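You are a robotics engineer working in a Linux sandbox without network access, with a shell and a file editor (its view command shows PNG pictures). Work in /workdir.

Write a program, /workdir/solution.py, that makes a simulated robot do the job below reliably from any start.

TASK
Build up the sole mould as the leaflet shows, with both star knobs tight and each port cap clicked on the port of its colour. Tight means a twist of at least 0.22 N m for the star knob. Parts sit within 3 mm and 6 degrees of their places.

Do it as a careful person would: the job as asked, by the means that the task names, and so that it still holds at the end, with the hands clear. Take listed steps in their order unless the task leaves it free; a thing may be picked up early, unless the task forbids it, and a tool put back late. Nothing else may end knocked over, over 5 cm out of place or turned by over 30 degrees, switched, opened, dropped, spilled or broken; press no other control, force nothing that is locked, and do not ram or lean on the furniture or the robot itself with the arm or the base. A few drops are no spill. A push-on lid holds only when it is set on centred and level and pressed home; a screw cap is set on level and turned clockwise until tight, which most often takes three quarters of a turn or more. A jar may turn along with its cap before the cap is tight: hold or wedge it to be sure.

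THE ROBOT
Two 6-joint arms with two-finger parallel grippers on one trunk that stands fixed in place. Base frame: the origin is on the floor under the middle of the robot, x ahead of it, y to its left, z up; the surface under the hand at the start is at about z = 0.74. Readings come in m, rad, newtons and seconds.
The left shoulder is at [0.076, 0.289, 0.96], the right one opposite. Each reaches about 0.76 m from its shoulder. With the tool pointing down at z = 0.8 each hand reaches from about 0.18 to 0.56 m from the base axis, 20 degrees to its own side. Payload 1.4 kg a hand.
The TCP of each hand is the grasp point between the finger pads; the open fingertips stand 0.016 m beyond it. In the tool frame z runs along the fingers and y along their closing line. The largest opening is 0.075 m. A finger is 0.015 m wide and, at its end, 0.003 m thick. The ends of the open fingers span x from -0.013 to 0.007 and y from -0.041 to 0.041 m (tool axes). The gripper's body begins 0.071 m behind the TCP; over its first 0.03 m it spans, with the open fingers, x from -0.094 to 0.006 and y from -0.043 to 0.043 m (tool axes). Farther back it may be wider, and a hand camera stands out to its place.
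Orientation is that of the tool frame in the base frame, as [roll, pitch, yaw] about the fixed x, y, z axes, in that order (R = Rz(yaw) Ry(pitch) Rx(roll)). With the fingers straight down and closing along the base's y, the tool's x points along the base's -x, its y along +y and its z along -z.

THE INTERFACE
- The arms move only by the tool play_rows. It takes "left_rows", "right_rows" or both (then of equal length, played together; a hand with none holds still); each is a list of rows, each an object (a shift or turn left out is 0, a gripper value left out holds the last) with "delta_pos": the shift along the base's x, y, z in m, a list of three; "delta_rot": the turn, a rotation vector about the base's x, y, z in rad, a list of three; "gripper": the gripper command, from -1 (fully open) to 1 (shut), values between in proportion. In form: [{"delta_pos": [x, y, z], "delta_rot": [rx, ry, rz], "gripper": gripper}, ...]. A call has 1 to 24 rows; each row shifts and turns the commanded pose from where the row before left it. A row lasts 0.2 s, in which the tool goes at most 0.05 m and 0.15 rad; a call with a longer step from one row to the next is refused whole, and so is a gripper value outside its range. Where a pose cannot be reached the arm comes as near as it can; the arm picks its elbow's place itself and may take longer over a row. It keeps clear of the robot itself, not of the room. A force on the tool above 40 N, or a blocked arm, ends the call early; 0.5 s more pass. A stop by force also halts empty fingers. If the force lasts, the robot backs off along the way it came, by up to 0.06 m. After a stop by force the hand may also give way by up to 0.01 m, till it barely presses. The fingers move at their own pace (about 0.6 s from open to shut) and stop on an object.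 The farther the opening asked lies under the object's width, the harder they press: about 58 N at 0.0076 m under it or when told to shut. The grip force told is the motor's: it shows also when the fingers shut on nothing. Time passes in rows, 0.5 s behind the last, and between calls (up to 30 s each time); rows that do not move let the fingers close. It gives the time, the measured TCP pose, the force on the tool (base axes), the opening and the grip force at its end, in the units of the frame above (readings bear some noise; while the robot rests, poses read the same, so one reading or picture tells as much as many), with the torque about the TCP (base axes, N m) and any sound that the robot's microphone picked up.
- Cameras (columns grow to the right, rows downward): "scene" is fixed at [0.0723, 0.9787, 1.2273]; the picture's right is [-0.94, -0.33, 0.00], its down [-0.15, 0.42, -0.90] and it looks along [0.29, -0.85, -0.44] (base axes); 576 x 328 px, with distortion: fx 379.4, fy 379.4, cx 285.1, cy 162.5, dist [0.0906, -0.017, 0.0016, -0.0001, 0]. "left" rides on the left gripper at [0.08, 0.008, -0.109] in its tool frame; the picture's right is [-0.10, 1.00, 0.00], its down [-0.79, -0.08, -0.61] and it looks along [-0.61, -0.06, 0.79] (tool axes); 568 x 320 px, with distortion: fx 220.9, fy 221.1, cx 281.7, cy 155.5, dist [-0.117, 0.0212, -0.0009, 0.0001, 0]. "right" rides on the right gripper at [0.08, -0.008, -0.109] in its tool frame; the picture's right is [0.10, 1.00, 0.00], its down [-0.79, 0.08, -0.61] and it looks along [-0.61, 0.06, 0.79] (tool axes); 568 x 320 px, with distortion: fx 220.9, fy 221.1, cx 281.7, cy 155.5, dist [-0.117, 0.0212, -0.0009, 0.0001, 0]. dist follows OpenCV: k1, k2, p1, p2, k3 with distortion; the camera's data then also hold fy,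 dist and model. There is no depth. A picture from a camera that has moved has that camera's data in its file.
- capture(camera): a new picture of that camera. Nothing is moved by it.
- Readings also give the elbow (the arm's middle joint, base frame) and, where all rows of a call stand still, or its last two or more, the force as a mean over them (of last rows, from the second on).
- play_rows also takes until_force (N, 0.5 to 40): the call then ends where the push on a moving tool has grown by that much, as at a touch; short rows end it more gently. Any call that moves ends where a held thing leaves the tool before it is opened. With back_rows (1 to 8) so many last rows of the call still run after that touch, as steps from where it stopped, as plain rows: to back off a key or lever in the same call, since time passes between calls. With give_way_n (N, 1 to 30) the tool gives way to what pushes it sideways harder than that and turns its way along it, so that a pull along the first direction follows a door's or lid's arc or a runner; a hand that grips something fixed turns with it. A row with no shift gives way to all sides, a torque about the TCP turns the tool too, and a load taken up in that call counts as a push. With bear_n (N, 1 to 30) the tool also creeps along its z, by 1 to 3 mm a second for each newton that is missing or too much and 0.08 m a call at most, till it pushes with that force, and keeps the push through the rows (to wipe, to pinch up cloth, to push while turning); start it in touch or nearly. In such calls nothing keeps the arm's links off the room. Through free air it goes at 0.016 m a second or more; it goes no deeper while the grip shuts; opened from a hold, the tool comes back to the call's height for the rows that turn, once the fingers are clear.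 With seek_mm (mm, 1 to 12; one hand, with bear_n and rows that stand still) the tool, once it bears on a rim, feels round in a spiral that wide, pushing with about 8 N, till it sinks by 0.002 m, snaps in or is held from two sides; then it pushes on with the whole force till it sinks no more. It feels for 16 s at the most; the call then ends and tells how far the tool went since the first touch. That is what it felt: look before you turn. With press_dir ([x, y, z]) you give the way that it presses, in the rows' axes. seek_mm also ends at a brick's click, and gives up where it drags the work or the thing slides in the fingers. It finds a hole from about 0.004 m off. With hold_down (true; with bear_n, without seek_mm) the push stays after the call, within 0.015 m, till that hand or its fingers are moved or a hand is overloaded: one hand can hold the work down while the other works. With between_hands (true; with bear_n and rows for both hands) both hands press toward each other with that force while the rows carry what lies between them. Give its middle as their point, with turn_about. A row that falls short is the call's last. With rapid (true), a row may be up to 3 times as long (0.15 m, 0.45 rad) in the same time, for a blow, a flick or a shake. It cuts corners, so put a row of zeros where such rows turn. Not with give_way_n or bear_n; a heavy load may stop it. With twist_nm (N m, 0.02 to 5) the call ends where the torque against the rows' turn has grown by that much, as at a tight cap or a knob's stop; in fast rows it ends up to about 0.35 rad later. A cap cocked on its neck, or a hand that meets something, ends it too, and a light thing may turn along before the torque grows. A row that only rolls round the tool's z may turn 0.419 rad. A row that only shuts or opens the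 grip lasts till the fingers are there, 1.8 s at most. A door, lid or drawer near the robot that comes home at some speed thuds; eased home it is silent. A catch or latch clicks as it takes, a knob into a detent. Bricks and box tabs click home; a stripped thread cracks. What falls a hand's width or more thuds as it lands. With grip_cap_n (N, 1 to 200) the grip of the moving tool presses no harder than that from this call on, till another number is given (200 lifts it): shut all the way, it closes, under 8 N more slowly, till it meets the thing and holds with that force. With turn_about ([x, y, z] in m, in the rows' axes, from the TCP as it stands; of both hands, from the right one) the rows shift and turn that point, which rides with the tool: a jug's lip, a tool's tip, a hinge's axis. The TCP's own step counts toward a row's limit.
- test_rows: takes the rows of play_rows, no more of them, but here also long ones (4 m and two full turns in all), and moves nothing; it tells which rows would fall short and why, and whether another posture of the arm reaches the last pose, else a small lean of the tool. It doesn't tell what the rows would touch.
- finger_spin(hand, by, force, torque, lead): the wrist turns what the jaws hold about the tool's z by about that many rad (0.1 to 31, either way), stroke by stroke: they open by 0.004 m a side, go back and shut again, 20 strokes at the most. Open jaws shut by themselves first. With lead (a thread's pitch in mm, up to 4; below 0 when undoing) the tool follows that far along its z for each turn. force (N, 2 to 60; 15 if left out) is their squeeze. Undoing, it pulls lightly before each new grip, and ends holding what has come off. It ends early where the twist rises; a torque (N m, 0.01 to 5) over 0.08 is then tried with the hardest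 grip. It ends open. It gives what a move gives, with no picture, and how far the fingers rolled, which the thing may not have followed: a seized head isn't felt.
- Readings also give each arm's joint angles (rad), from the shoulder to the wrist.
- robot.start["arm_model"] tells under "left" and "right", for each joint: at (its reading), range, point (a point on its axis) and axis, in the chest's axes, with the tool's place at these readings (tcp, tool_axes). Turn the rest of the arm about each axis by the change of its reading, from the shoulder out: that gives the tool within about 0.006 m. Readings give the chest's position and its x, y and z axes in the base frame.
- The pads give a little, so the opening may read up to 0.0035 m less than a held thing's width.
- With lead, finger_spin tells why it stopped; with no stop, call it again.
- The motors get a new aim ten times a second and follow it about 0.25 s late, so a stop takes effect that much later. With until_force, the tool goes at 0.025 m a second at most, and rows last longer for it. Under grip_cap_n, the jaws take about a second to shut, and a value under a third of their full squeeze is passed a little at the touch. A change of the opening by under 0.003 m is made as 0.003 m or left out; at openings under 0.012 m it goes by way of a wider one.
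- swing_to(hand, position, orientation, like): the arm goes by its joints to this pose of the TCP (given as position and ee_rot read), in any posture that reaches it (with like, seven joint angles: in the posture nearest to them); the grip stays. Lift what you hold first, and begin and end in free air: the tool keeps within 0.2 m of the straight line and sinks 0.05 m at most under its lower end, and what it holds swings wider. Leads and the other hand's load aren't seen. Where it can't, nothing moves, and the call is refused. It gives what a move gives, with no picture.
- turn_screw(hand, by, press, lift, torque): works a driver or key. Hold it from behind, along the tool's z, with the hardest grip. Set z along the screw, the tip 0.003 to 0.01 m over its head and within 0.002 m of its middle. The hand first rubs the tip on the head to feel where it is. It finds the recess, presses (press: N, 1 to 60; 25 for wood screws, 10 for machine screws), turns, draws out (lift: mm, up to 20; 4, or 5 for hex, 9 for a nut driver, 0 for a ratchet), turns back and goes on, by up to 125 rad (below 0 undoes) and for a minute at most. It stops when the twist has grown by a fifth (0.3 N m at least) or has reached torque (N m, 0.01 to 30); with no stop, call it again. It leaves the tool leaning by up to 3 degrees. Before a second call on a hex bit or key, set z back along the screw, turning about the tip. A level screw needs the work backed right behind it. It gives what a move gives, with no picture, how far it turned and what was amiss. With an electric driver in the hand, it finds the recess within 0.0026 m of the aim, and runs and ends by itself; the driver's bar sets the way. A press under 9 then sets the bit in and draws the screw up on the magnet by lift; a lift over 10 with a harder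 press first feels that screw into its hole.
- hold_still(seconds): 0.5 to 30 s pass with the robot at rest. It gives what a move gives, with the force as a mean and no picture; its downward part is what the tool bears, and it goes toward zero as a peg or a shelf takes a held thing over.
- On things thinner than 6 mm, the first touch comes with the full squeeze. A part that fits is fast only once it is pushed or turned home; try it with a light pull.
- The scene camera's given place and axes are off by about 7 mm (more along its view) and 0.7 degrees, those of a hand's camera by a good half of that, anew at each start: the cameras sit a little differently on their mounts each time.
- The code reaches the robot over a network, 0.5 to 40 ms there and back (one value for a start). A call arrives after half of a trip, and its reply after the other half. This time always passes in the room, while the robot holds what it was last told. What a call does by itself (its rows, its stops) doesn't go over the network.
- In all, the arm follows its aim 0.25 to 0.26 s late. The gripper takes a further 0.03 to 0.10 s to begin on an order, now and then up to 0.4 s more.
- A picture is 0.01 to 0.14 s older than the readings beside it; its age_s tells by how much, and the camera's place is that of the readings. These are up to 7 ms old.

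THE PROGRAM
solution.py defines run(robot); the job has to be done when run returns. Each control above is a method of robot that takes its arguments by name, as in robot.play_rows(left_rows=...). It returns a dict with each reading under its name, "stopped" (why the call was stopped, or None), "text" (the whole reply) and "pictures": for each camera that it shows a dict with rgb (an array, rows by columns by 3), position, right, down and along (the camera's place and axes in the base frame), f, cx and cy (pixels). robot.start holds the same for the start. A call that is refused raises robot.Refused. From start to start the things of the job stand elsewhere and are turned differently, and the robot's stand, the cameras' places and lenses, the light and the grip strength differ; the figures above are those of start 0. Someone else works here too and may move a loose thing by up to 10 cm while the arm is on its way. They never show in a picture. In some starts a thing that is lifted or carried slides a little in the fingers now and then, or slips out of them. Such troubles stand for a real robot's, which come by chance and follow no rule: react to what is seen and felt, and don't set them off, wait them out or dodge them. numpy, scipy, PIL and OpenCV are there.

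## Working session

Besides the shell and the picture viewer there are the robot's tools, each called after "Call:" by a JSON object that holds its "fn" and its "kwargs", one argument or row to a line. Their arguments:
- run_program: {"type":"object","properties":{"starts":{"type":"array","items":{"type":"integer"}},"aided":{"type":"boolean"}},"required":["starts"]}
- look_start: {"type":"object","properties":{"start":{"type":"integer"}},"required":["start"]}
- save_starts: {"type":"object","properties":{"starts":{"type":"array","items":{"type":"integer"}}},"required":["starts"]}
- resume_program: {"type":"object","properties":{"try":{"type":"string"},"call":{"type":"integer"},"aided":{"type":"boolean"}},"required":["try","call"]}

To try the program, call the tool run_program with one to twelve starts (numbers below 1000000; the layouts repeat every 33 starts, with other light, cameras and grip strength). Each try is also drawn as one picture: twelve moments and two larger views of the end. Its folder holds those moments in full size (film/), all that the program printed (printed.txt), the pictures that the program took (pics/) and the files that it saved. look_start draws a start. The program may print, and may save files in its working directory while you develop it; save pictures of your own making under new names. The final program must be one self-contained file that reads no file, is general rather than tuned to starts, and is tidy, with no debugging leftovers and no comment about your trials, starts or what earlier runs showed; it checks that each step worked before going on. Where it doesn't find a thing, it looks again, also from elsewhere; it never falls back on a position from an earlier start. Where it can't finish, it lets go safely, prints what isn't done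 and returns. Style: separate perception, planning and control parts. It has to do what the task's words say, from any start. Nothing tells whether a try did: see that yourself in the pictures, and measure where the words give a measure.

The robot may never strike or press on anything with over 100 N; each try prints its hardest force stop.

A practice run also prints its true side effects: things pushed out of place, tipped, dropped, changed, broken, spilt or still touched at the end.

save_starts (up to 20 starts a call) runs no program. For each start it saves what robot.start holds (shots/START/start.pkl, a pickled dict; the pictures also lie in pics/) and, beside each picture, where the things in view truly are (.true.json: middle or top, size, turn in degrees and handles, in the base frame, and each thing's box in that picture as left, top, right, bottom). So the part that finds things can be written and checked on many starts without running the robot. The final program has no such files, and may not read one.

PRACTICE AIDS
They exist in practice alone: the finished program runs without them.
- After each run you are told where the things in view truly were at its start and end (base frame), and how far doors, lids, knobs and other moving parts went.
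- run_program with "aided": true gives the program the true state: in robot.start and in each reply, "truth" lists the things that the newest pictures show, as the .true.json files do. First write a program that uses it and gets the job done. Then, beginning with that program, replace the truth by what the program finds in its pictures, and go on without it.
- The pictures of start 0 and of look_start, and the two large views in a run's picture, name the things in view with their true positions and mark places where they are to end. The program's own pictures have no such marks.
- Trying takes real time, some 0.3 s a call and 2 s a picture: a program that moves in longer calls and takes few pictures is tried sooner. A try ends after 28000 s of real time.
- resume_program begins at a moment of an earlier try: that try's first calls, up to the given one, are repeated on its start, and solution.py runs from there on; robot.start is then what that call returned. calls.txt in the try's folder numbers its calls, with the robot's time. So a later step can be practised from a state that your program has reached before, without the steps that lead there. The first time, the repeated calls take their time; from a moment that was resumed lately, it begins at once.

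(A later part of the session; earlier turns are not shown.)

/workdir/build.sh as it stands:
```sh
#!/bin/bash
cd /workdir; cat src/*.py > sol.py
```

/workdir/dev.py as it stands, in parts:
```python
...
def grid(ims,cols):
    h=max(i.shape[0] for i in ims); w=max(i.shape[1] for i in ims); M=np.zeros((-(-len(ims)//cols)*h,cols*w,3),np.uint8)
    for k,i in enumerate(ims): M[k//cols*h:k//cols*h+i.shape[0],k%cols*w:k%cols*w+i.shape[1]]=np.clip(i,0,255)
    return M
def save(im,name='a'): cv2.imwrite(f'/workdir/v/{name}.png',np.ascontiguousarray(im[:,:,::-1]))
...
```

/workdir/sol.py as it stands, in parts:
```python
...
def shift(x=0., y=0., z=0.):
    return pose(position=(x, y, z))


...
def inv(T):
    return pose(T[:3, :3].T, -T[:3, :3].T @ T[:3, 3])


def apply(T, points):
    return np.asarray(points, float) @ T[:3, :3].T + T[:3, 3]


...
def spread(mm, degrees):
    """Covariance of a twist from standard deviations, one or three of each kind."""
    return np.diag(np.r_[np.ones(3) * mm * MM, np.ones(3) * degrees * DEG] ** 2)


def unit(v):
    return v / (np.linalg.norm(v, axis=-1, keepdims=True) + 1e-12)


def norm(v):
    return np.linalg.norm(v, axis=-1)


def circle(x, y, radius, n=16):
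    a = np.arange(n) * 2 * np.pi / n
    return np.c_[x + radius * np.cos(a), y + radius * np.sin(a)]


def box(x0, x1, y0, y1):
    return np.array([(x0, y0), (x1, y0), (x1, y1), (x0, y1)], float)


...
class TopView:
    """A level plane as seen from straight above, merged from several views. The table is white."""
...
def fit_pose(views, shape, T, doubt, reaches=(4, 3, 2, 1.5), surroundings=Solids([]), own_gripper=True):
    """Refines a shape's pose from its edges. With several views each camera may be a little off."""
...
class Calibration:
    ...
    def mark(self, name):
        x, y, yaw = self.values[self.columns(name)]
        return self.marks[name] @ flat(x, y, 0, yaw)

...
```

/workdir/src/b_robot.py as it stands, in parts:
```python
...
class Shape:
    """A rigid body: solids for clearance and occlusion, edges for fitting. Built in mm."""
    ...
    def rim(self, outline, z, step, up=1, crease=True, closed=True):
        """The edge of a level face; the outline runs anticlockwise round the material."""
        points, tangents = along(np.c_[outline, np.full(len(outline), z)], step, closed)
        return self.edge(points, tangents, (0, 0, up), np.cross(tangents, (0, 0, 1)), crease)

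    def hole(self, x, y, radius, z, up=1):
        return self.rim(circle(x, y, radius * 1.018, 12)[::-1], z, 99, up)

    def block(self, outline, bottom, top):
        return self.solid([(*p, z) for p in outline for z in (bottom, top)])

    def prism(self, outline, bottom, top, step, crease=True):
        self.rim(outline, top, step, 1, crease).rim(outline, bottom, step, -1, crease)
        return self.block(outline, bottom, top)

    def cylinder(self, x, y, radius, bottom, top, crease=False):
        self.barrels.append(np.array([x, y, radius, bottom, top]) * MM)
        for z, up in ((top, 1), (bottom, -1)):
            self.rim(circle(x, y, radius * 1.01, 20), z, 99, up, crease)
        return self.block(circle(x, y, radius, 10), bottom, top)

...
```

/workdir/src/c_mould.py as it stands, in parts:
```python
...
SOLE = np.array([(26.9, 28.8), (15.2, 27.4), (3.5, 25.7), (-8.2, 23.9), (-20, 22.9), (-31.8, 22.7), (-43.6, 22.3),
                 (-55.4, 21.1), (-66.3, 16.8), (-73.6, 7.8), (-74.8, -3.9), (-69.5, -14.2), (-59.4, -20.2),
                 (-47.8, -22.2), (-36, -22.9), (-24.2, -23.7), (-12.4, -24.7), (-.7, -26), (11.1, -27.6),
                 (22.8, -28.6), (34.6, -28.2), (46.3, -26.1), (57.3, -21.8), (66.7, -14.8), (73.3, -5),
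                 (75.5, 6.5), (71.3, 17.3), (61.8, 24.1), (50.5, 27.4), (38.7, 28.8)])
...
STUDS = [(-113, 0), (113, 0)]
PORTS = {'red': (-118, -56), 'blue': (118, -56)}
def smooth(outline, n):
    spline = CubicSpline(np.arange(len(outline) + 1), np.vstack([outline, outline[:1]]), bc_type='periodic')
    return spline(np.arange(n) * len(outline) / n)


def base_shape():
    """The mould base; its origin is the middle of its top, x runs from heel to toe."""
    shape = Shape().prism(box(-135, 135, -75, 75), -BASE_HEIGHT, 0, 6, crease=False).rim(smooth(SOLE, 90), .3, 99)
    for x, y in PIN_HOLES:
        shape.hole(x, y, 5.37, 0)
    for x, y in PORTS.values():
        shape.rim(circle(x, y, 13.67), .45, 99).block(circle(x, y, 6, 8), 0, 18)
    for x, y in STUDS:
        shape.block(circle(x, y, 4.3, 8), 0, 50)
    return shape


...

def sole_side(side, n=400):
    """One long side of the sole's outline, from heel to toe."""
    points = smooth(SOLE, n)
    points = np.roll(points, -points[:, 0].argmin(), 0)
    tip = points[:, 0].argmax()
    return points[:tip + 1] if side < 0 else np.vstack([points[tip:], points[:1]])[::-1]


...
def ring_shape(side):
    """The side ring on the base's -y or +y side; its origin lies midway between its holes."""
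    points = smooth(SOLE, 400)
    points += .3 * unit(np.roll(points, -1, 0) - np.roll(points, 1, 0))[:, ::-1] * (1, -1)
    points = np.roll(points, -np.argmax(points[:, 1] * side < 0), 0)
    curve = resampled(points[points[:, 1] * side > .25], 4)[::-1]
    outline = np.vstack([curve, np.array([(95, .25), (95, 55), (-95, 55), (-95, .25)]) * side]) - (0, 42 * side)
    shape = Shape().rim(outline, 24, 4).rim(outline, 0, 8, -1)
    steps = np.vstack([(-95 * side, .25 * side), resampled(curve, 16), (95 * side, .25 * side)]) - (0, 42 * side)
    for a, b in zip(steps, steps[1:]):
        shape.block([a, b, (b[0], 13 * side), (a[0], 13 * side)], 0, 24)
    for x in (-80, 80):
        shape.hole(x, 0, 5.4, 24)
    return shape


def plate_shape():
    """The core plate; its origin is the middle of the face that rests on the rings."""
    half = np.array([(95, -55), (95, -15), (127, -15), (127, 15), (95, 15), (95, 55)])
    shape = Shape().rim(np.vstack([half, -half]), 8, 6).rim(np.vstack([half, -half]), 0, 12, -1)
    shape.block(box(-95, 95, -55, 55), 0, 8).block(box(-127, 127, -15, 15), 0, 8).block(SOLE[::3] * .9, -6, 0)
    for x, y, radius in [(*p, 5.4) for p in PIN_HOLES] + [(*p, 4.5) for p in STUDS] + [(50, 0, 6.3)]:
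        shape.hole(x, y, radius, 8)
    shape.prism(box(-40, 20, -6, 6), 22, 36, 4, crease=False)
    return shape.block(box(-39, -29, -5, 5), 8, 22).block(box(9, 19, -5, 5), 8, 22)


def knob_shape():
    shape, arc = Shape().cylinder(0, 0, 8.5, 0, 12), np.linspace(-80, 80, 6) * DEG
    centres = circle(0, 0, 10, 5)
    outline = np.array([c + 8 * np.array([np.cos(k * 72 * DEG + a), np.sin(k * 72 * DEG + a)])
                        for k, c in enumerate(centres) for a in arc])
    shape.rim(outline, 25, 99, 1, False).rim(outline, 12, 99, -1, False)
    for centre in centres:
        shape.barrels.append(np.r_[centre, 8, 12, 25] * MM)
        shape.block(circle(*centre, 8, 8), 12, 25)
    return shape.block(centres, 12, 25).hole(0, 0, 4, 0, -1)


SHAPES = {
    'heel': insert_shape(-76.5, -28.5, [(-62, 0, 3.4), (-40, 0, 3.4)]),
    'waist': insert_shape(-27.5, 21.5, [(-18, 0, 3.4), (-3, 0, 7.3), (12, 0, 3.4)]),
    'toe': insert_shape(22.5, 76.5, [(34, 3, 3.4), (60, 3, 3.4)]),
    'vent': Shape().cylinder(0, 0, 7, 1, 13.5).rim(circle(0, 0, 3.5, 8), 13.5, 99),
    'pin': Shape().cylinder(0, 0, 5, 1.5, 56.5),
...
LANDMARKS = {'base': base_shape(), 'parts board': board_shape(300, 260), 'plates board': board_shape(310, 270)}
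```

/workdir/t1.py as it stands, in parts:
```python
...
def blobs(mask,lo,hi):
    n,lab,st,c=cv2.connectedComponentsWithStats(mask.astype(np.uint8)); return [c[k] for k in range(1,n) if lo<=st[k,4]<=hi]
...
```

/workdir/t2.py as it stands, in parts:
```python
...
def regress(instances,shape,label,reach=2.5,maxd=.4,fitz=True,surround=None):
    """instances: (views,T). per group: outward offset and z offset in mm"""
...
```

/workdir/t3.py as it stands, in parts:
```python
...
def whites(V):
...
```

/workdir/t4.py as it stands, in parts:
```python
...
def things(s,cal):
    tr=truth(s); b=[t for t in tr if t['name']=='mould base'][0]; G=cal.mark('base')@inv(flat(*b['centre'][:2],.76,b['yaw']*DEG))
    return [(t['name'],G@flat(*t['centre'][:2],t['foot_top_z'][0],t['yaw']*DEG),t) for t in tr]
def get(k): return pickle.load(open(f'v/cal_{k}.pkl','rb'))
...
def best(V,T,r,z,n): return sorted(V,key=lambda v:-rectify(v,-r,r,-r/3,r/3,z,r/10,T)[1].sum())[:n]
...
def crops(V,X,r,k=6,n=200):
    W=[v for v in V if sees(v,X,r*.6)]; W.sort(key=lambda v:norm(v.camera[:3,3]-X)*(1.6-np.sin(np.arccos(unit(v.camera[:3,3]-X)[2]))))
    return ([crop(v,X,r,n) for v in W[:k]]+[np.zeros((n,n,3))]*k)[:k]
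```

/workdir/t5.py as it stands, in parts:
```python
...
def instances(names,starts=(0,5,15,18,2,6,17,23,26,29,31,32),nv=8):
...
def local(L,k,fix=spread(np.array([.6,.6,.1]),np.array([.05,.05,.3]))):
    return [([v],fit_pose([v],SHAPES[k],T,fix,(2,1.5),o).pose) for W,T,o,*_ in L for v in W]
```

View /workdir/v/a.png

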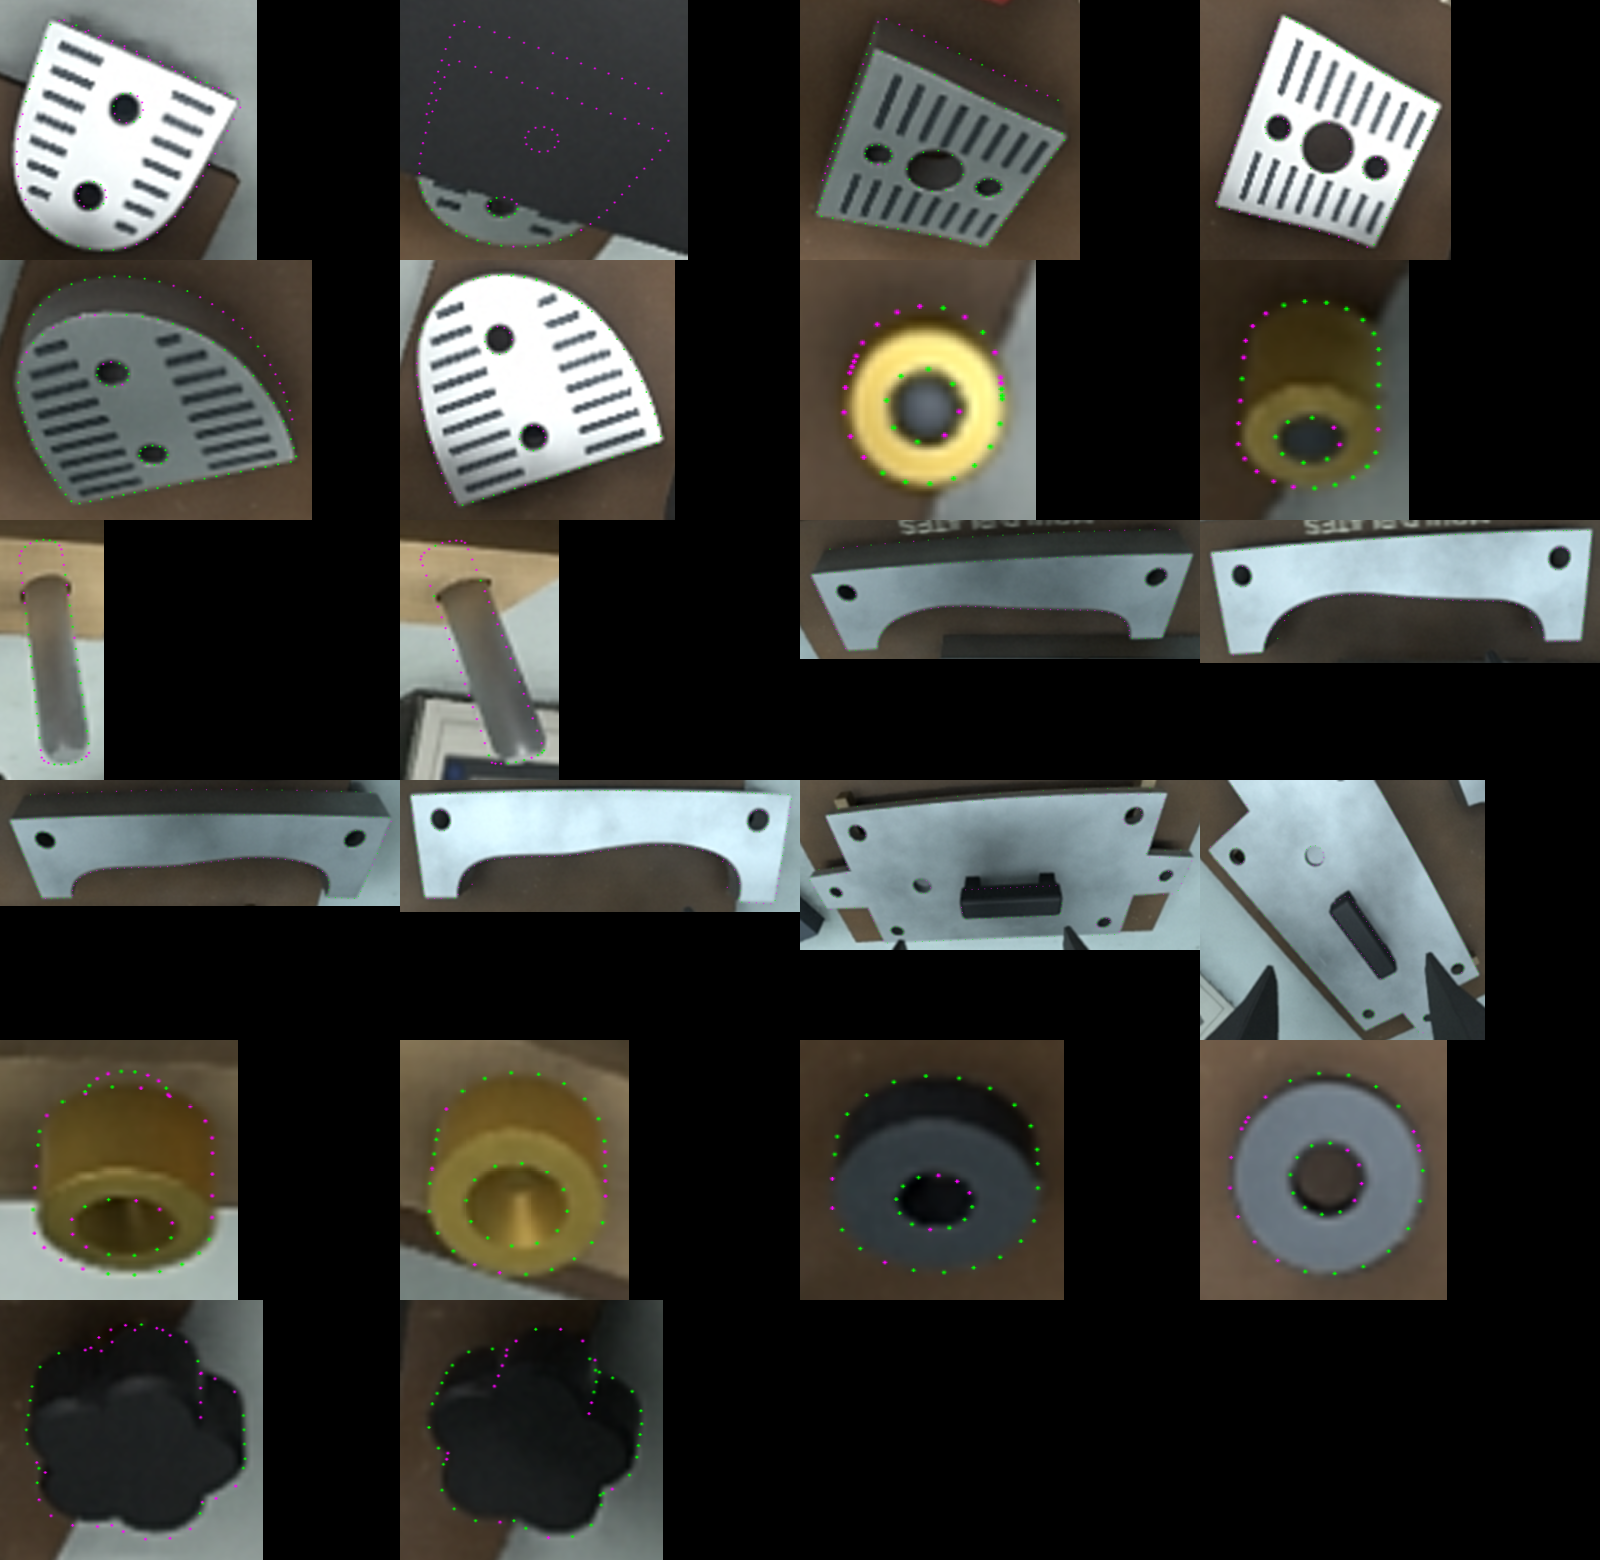

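```bash
cd /workdir
python - <<'E' 2>/dev/null
from t5 import *
I=instances(list(SHAPES),(0,5,15,18,2,23),6)
Z=(0,0,1)
def nearest(sh,p):
    e=sh.edges; k=norm(e[:,:3]*1e3-p).argmin(); return e[k] if norm(e[k,:3]*1e3-p)<.01 else None
for k,L in I.items():
    if not L or k=='pin': continue
    sh=SHAPES[k]; print('==',k)
    def lab(p):
        e=nearest(sh,p)
        if k in('vent','sprue','collar','knob'):
            r=norm(p[:2])
            if k=='knob' and r>9: 
                o=e[9:12] if e is not None else None
                return None if o is None else (f'star z{p[2]:.0f} '+('tip' if r>17 else 'mid' if r>15 else 'valley'),[o,Z])
            o=(*unit(p[:2]),0); return (f'barrel r{r:.0f}',[o]) if e is None else (f'rim r{r:.0f} z{p[2]:.1f}',[o,Z])
        n=e[9:12]; same=sh.edges[(abs(sh.edges[:,2]*1e3-p[2])<.01)&(norm(sh.edges[:,:2]*1e3-p[:2])<15)]
        if p[2]<1: return None
        for c,r in {'heel':[((-9.5,0),3.4),((12.5,0),3.4)],'waist':[((-15,0),3.4),((0,0),7.3),((15,0),3.4)],'toe':[((-15.5,3),3.4),((10.5,3),3.4)],'plate':[(c,5.4) for c in PIN_HOLES]+[(c,4.5) for c in STUDS]+[((50,0),6.3)]}.get(k,[((-80,0),5.4),((80,0),5.4)]):
            if abs(norm(p[:2]-c)-r)<.2 and p[2]<25: return (f'hole{c}',[-n,(1,0,0),(0,1,0)])
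        if k=='plate' and p[2]>10: return (f'handle z{p[2]:.0f} '+str(n.round().astype(int)[:2]),[n])
        if abs(abs(n).max()-1)<1e-6: return ('flat'+str(n.round().astype(int)[:2])+str(abs(round(p@n))),[n])
        return ('curve',[n,Z])
    regress(local(L,k),sh,lab,2,.3)
E
```

```text
== heel
curve 720 [-0.2, -0.17] sd [0.02, 0.03] med 0.15
flat[1 0]24 210 [-0.06] sd [0.02] med 0.1
hole(-9.5, 0) 235 [0.07, -0.09, 0.05] sd [0.03, 0.04, 0.03] med 0.11
hole(12.5, 0) 189 [0.1, -0.12, 0.09] sd [0.03, 0.04, 0.04] med 0.12
== waist
curve 886 [-0.27, -0.14] sd [0.01, 0.03] med 0.15
flat[-1  0]24 415 [-0.07] sd [0.02] med 0.08
flat[1 0]24 532 [-0.08] sd [0.01] med 0.08
hole(-15, 0) 343 [0.1, 0.03, -0.07] sd [0.02, 0.03, 0.03] med 0.12
hole(0, 0) 348 [0.2, -0.0, -0.11] sd [0.02, 0.03, 0.03] med 0.13
hole(15, 0) 348 [0.1, -0.02, -0.12] sd [0.02, 0.03, 0.03] med 0.09
== toe
curve 822 [-0.16, -0.18] sd [0.01, 0.03] med 0.14
flat[-1  0]27 399 [-0.06] sd [0.02] med 0.08
hole(-15.5, 3) 254 [0.07, 0.07, -0.07] sd [0.03, 0.03, 0.04] med 0.13
hole(10.5, 3) 212 [0.08, 0.06, -0.12] sd [0.03, 0.04, 0.04] med 0.13
== vent
barrel r7 200 [-0.48] sd [0.04] med 0.55
rim r3 z13.5 208 [0.09, 0.1] sd [0.03, 0.06] med 0.17
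rim r7 z1.0 203 [-0.09, -0.08] sd [0.06, 0.12] med 0.24
rim r7 z13.5 269 [-0.39, 0.09] sd [0.05, 0.1] med 0.22
== outer ring
curve 489 [-0.73, -0.61] sd [0.02, 0.07] med 0.25
flat[ 0 -1]13 439 [-0.1] sd [0.02] med 0.09
flat[-1  0]95 94 [-0.15] sd [0.04] med 0.09
flat[1 0]95 95 [-0.56] sd [0.05] med 0.12
hole(-80, 0) 84 [0.26, -0.18, -0.28] sd [0.04, 0.06, 0.05] med 0.06
hole(80, 0) 89 [0.24, -0.29, -0.15] sd [0.04, 0.06, 0.06] med 0.14
== inner ring
curve 853 [-0.83, -0.5] sd [0.02, 0.04] med 0.34
flat[-1  0]95 128 [-0.16] sd [0.04] med 0.19
flat[0 1]13 661 [-0.1] sd [0.02] med 0.13
flat[1 0]95 234 [-0.12] sd [0.03] med 0.15
hole(-80, 0) 107 [0.21, -0.06, 0.2] sd [0.04, 0.07, 0.06] med 0.25
hole(80, 0) 188 [0.18, -0.01, 0.03] sd [0.04, 0.05, 0.05] med 0.19
== plate
flat[ 0 -1]15 109 [0.09] sd [0.06] med 0.39
flat[ 0 -1]55 586 [0.01] sd [0.01] med 0.07
flat[-1  0]127 25 [0.04] sd [0.07] med 0.13
flat[-1  0]95 107 [-0.01] sd [0.04] med 0.09
flat[0 1]15 96 [-0.05] sd [0.07] med 0.36
flat[0 1]55 296 [-0.05] sd [0.03] med 0.07
flat[1 0]127 61 [0.02] sd [0.05] med 0.08
flat[1 0]95 211 [-0.04] sd [0.03] med 0.07
handle z22 [ 0 -1] 224 [2.06] sd [0.03] med 0.16
handle z22 [-1  0] 34 [0.07] sd [0.06] med 0.07
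handle z22 [1 0] 12 [2.03] sd [0.12] med 0.12
handle z36 [-1  0] 18 [-0.78] sd [0.1] med 0.22
handle z36 [0 1] 325 [0.64] sd [0.04] med 0.32
handle z36 [1 0] 42 [1.03] sd [0.09] med 0.34
hole(-113, 0) 68 [0.21, -0.09, -0.15] sd [0.05, 0.06, 0.07] med 0.09
hole(-80, -42) 104 [0.15, -0.08, -0.14] sd [0.04, 0.05, 0.05] med 0.08
hole(-80, 42) 108 [0.13, -0.15, -0.05] sd [0.04, 0.05, 0.05] med 0.1
hole(113, 0) 164 [0.18, 0.06, -0.13] sd [0.03, 0.04, 0.04] med 0.08
hole(50, 0) 232 [0.13, 0.09, -0.05] sd [0.03, 0.04, 0.04] med 0.08
hole(80, -42) 269 [0.16, 0.1, -0.05] sd [0.02, 0.03, 0.03] med 0.07
hole(80, 42) 122 [0.08, 0.04, -0.05] sd [0.04, 0.05, 0.06] med 0.06
== sprue
barrel r12 128 [-0.22] sd [0.05] med 0.4
rim r12 z22.0 182 [-0.43, 0.15] sd [0.05, 0.09] med 0.17
rim r12 z8.0 147 [-0.11, -0.14] sd [0.06, 0.1] med 0.14
rim r6 z0.5 48 [-0.43, -1.33] sd [0.19, 0.27] med 0.63
rim r7 z22.0 215 [-0.0, 0.05] sd [0.03, 0.05] med 0.14
== collar
barrel r12 175 [-0.48] sd [0.05] med 0.51
rim r12 z0.0 389 [-0.04, 0.19] sd [0.04, 0.09] med 0.18
rim r12 z8.0 464 [-0.54, 0.34] sd [0.04, 0.07] med 0.26
rim r4 z8.0 542 [0.09, -0.12] sd [0.02, 0.04] med 0.14
== knob
barrel r8 3 [0.45] sd [0.19] med 0.08
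rim r8 z0.0 90 [0.13, 0.08] sd [0.15, 0.21] med 0.35
star z12 mid 99 [-0.06, -0.21] sd [0.11, 0.2] med 0.45
star z12 tip 180 [0.03, 0.03] sd [0.06, 0.13] med 0.16
star z12 valley 38 [-0.03, -0.64] sd [0.18, 0.32] med 0.43
star z25 mid 156 [-0.12, -0.26] sd [0.09, 0.13] med 0.27
star z25 tip 224 [0.13, -0.84] sd [0.05, 0.1] med 0.21
star z25 valley 72 [0.72, -0.82] sd [0.14, 0.21] med 0.25
```

```bash
cd /workdir; python - <<'E'
s=open('src/b_robot.py').read()
s=s.replace("radius * 1.018, 12","radius * 1.035, 12"); open('src/b_robot.py','w').write(s)
s=open('src/c_mould.py').read()
s=s.replace("shape.hole(x, y, 5.37, 0)","shape.hole(x, y, 5.33, 0)").replace("circle(x, y, 13.67)","circle(x, y, 13.72)")
s=s.replace("def sole_side(side, n=400):\n    \"\"\"One long side of the sole's outline, from heel to toe.\"\"\"\n    points = smooth(SOLE, n)","def sole_outline(grown):\n    points = smooth(SOLE, 400)\n    return points + grown * unit(np.roll(points, -1, 0) - np.roll(points, 1, 0))[:, ::-1] * (1, -1)\n\n\ndef sole_side(side):\n    \"\"\"One long side of the inserts' outline, from heel to toe.\"\"\"\n    points = sole_outline(-.2)")
s=s.replace("""    points = smooth(SOLE, 400)
    points += .3 * unit(np.roll(points, -1, 0) - np.roll(points, 1, 0))[:, ::-1] * (1, -1)
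""","    points = sole_outline(.9)\n")
s=s.replace("shape.hole(x, 0, 5.4, 24)","shape.hole(x, 0, 5.5, 24)").replace("(*p, 5.4)","(*p, 5.5)").replace("(*p, 4.5)","(*p, 4.6)").replace("(-3, 0, 7.3)","(-3, 0, 7.35)")
s=s.replace("box(-40, 20, -6, 6), 22, 36","box(-41, 21, -7, 7), 21, 36.5").replace("8, 22).block(box(9, 19, -5, 5), 8, 22)","8, 21).block(box(9, 19, -5, 5), 8, 21)")
s=s.replace("shape.rim(outline, 25, 99","shape.rim(outline, 24.4, 99").replace("Shape().cylinder(0, 0, 7, 1, 13.5)","Shape().cylinder(0, 0, 6.8, 1, 13.5)")
open('src/c_mould.py','w').write(s)
E
./build.sh; python - <<'E' 2>/dev/null
from t5 import *
Z=(0,0,1); IB=[];IR=[];IP=[]
for s in (0,5,15,18,2,23):
    cal,V=get(s)
    for v in V:
        f=fit_pose([v],LANDMARKS['base'],cal.mark('base'),spread(2,1),(3,2,1.5))
        if f.hits>120: IB.append(([v],f.pose))
        f=fit_pose([v],LANDMARKS['parts board'],cal.mark('parts board'),spread(.5,.1),(3,2,1.5))
        if f.hits>40: IR.append(([v],f.pose))
    if s in(0,15):
        for n,T,t in things(s,cal):
            if n=='core plate':
                T=T@shift(0,0,.006); IP+=[([v],fit_pose([v],SHAPES['plate'],T,spread(2,.5)).pose) for v in best(V,T,.12,.01,10)]
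DOW=[(-62,0),(-40,0),(-18,0),(12,0),(34,3),(60,3)]
sh=Shape()
for c in DOW: sh.cylinder(*c,3,0,8.5)
for c in PORTS.values(): sh.cylinder(*c,4.5,0,12)
for c in STUDS: sh.cylinder(*c,4,0,49.5)
def lab(p):
    for nm,C in(('dowel',DOW),('port',PORTS.values()),('stud',STUDS)):
        for c in C:
            if norm(p[:2]-c)<6:
                o=(*unit(p[:2]-c),0); kind='bot' if p[2]<.01 else 'top' if min(abs(p[2]-z) for z in(8.5,12,49.5))<.01 else 'side'
                return (nm+kind+(str(c) if kind=='side' else ''),[o,(1,0,0),(0,1,0)] if kind=='side' else [o,Z])
regress(IB,sh,lab,3,.27)
sh=Shape().prism(box(100,130,-120,120),0,14,6).hole(115,-85,6.5,14)
for y in(100,58,16,-26): sh.hole(115,y,5.8,14)
def lab(p):
    for y in(100,58,16,-26,-85):
        if norm(p[:2]-(115,y))<8: return (f'hole{y}',[(*unit(p[:2]-(115,y)),0),(1,0,0),(0,1,0)])
    if p[2]<1: return None
    n=(0,np.sign(p[1]),0) if abs(p[1])>119.9 else (np.sign(p[0]-115),0,0); return (str(n),[n,Z])
regress(IR,sh,lab,3,.3)
def lab(p):
    if p[2]>10:
        n=(0,np.sign(p[1]),0) if abs(p[1])>6.9 else (np.sign(p[0]),0,0); return (f'{n}{p[2]:.0f}',[n,Z])
regress(IP,SHAPES['plate'],lab,3,.3)
# caps and the robot's platform
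ims=[]
for s in (0,15,5,18):
    cal,V=get(s); whites(V); top=TopView(V[::3],(.15,.72,-.36,.12),.757,.002); r,g,b=np.moveaxis(top.colour,2,0)
    for m in((r>1.9*g)&(r>1.6*b),(b>2*r)&(b>1.4*g)):
        for c in blobs(m,30,400):
            X=top.points[int(c[1]),int(c[0])]
            if abs(apply(inv(cal.mark('base')),X)[1])>.08: ims+=crops(V,X,.02,4)
save(grid(ims[:32],8))
E
```

```text
dowelbot 3252 [-0.05, 0.37] sd [0.01, 0.03] med 0.09
dowelside(-18, 0) 270 [0.14, 0.04, -0.08] sd [0.02, 0.04, 0.03] med 0.18
dowelside(-40, 0) 252 [0.14, 0.04, -0.06] sd [0.02, 0.04, 0.03] med 0.13
dowelside(-62, 0) 198 [0.12, 0.02, -0.04] sd [0.03, 0.04, 0.04] med 0.14
dowelside(12, 0) 261 [0.14, -0.02, -0.03] sd [0.03, 0.04, 0.04] med 0.18
dowelside(34, 3) 253 [0.14, -0.0, -0.05] sd [0.02, 0.03, 0.04] med 0.17
dowelside(60, 3) 202 [0.13, 0.0, -0.03] sd [0.03, 0.04, 0.04] med 0.21
doweltop 3867 [-1.54, 0.53] sd [0.01, 0.03] med 0.18
portbot 524 [-0.06, 0.15] sd [0.02, 0.05] med 0.1
portside(-118, -56) 261 [0.05, -0.02, -0.03] sd [0.02, 0.03, 0.04] med 0.23
portside(118, -56) 227 [0.12, 0.04, -0.03] sd [0.02, 0.03, 0.04] med 0.19
porttop 729 [-1.37, 2.23] sd [0.03, 0.05] med 0.16
studbot 451 [-0.12, -0.03] sd [0.03, 0.07] med 0.11
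studside(-113, 0) 1255 [-0.03, -0.03, -0.04] sd [0.01, 0.02, 0.02] med 0.26
studside(113, 0) 1222 [-0.02, 0.06, -0.06] sd [0.01, 0.02, 0.02] med 0.29
studtop 1153 [-1.19, -0.92] sd [0.02, 0.04] med 0.18
(0, np.float64(-1.0), 0) 59 [-0.18, 0.64] sd [0.07, 0.13] med 0.1
(0, np.float64(1.0), 0) 73 [-0.07, 0.28] sd [0.06, 0.13] med 0.23
(np.float64(-1.0), 0, 0) 807 [0.8, 0.08] sd [0.04, 0.06] med 0.11
(np.float64(1.0), 0, 0) 503 [0.92, 0.43] sd [0.06, 0.08] med 0.14
hole-26 203 [0.08, 0.25, 0.07] sd [0.04, 0.06, 0.05] med 0.23
hole-85 149 [0.2, 0.22, 0.14] sd [0.05, 0.07, 0.07] med 0.35
hole100 170 [0.01, 0.15, 0.11] sd [0.05, 0.07, 0.05] med 0.23
hole16 191 [0.1, 0.24, 0.11] sd [0.04, 0.06, 0.05] med 0.2
hole58 208 [0.08, 0.27, 0.17] sd [0.04, 0.06, 0.05] med 0.24
(0, np.float64(-1.0), 0)21 111 [0.85, 0.67] sd [0.11, 0.14] med 0.18
(0, np.float64(1.0), 0)36 147 [0.49, -1.52] sd [0.08, 0.1] med 0.11
(np.float64(-1.0), 0, 0)21 16 [-0.86, 2.43] sd [0.15, 1.94] med 0.05
(np.float64(-1.0), 0, 0)36 20 [-1.25, -1.83] sd [0.2, 0.39] med 0.1
(np.float64(1.0), 0, 0)21 11 [0.32, 0.17] sd [0.22, 0.37] med 0.38
(np.float64(1.0), 0, 0)36 20 [0.85, -2.54] sd [0.14, 0.44] med 0.13
```

View /workdir/v/a.png

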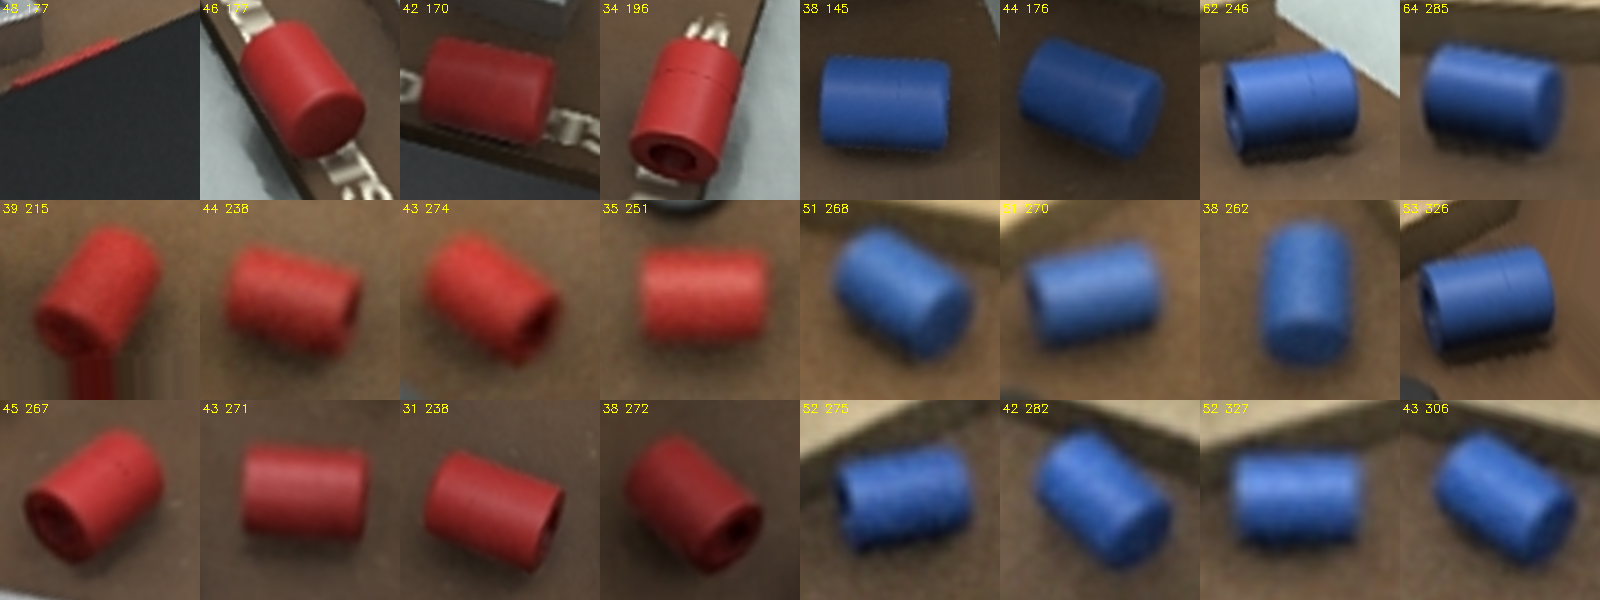

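```bash
cd /workdir; ls; wc -l src/*.py *.py; cat build.sh
```

```text
__pycache__
b0.pkl
b1_1.pkl
b1_2.2.pkl
base_rect.png
build.sh
cal_008_start15.pkl
cal_008_start18.pkl
cal_008_start5.pkl
dev.py
ef.py
geo.py
kin.py
m1.py
m10.py
m2.py
m3.py
m4.py
m5.py
m6.py
m7.py
m8.py
m9.py
mont.py
pics
plt.py
runs
shots
sol.py
solution.py
src
start0
t1.py
t2.py
t3.py
t4.py
t5.py
up.py
v
   157 src/a_geometry.py
   145 src/b_robot.py
   119 src/c_mould.py
   293 src/d_vision.py
    33 dev.py
    84 ef.py
    18 geo.py
    39 kin.py
    14 m1.py
    40 m10.py
    19 m2.py
    43 m3.py
    41 m4.py
    38 m5.py
    35 m6.py
    39 m7.py
    47 m8.py
    31 m9.py
    12 mont.py
    10 plt.py
   714 sol.py
    20 solution.py
    73 t1.py
    47 t2.py
    44 t3.py
    34 t4.py
    18 t5.py
     6 up.py
  2213 total
#!/bin/bash
cd /workdir; cat src/*.py > sol.py
```

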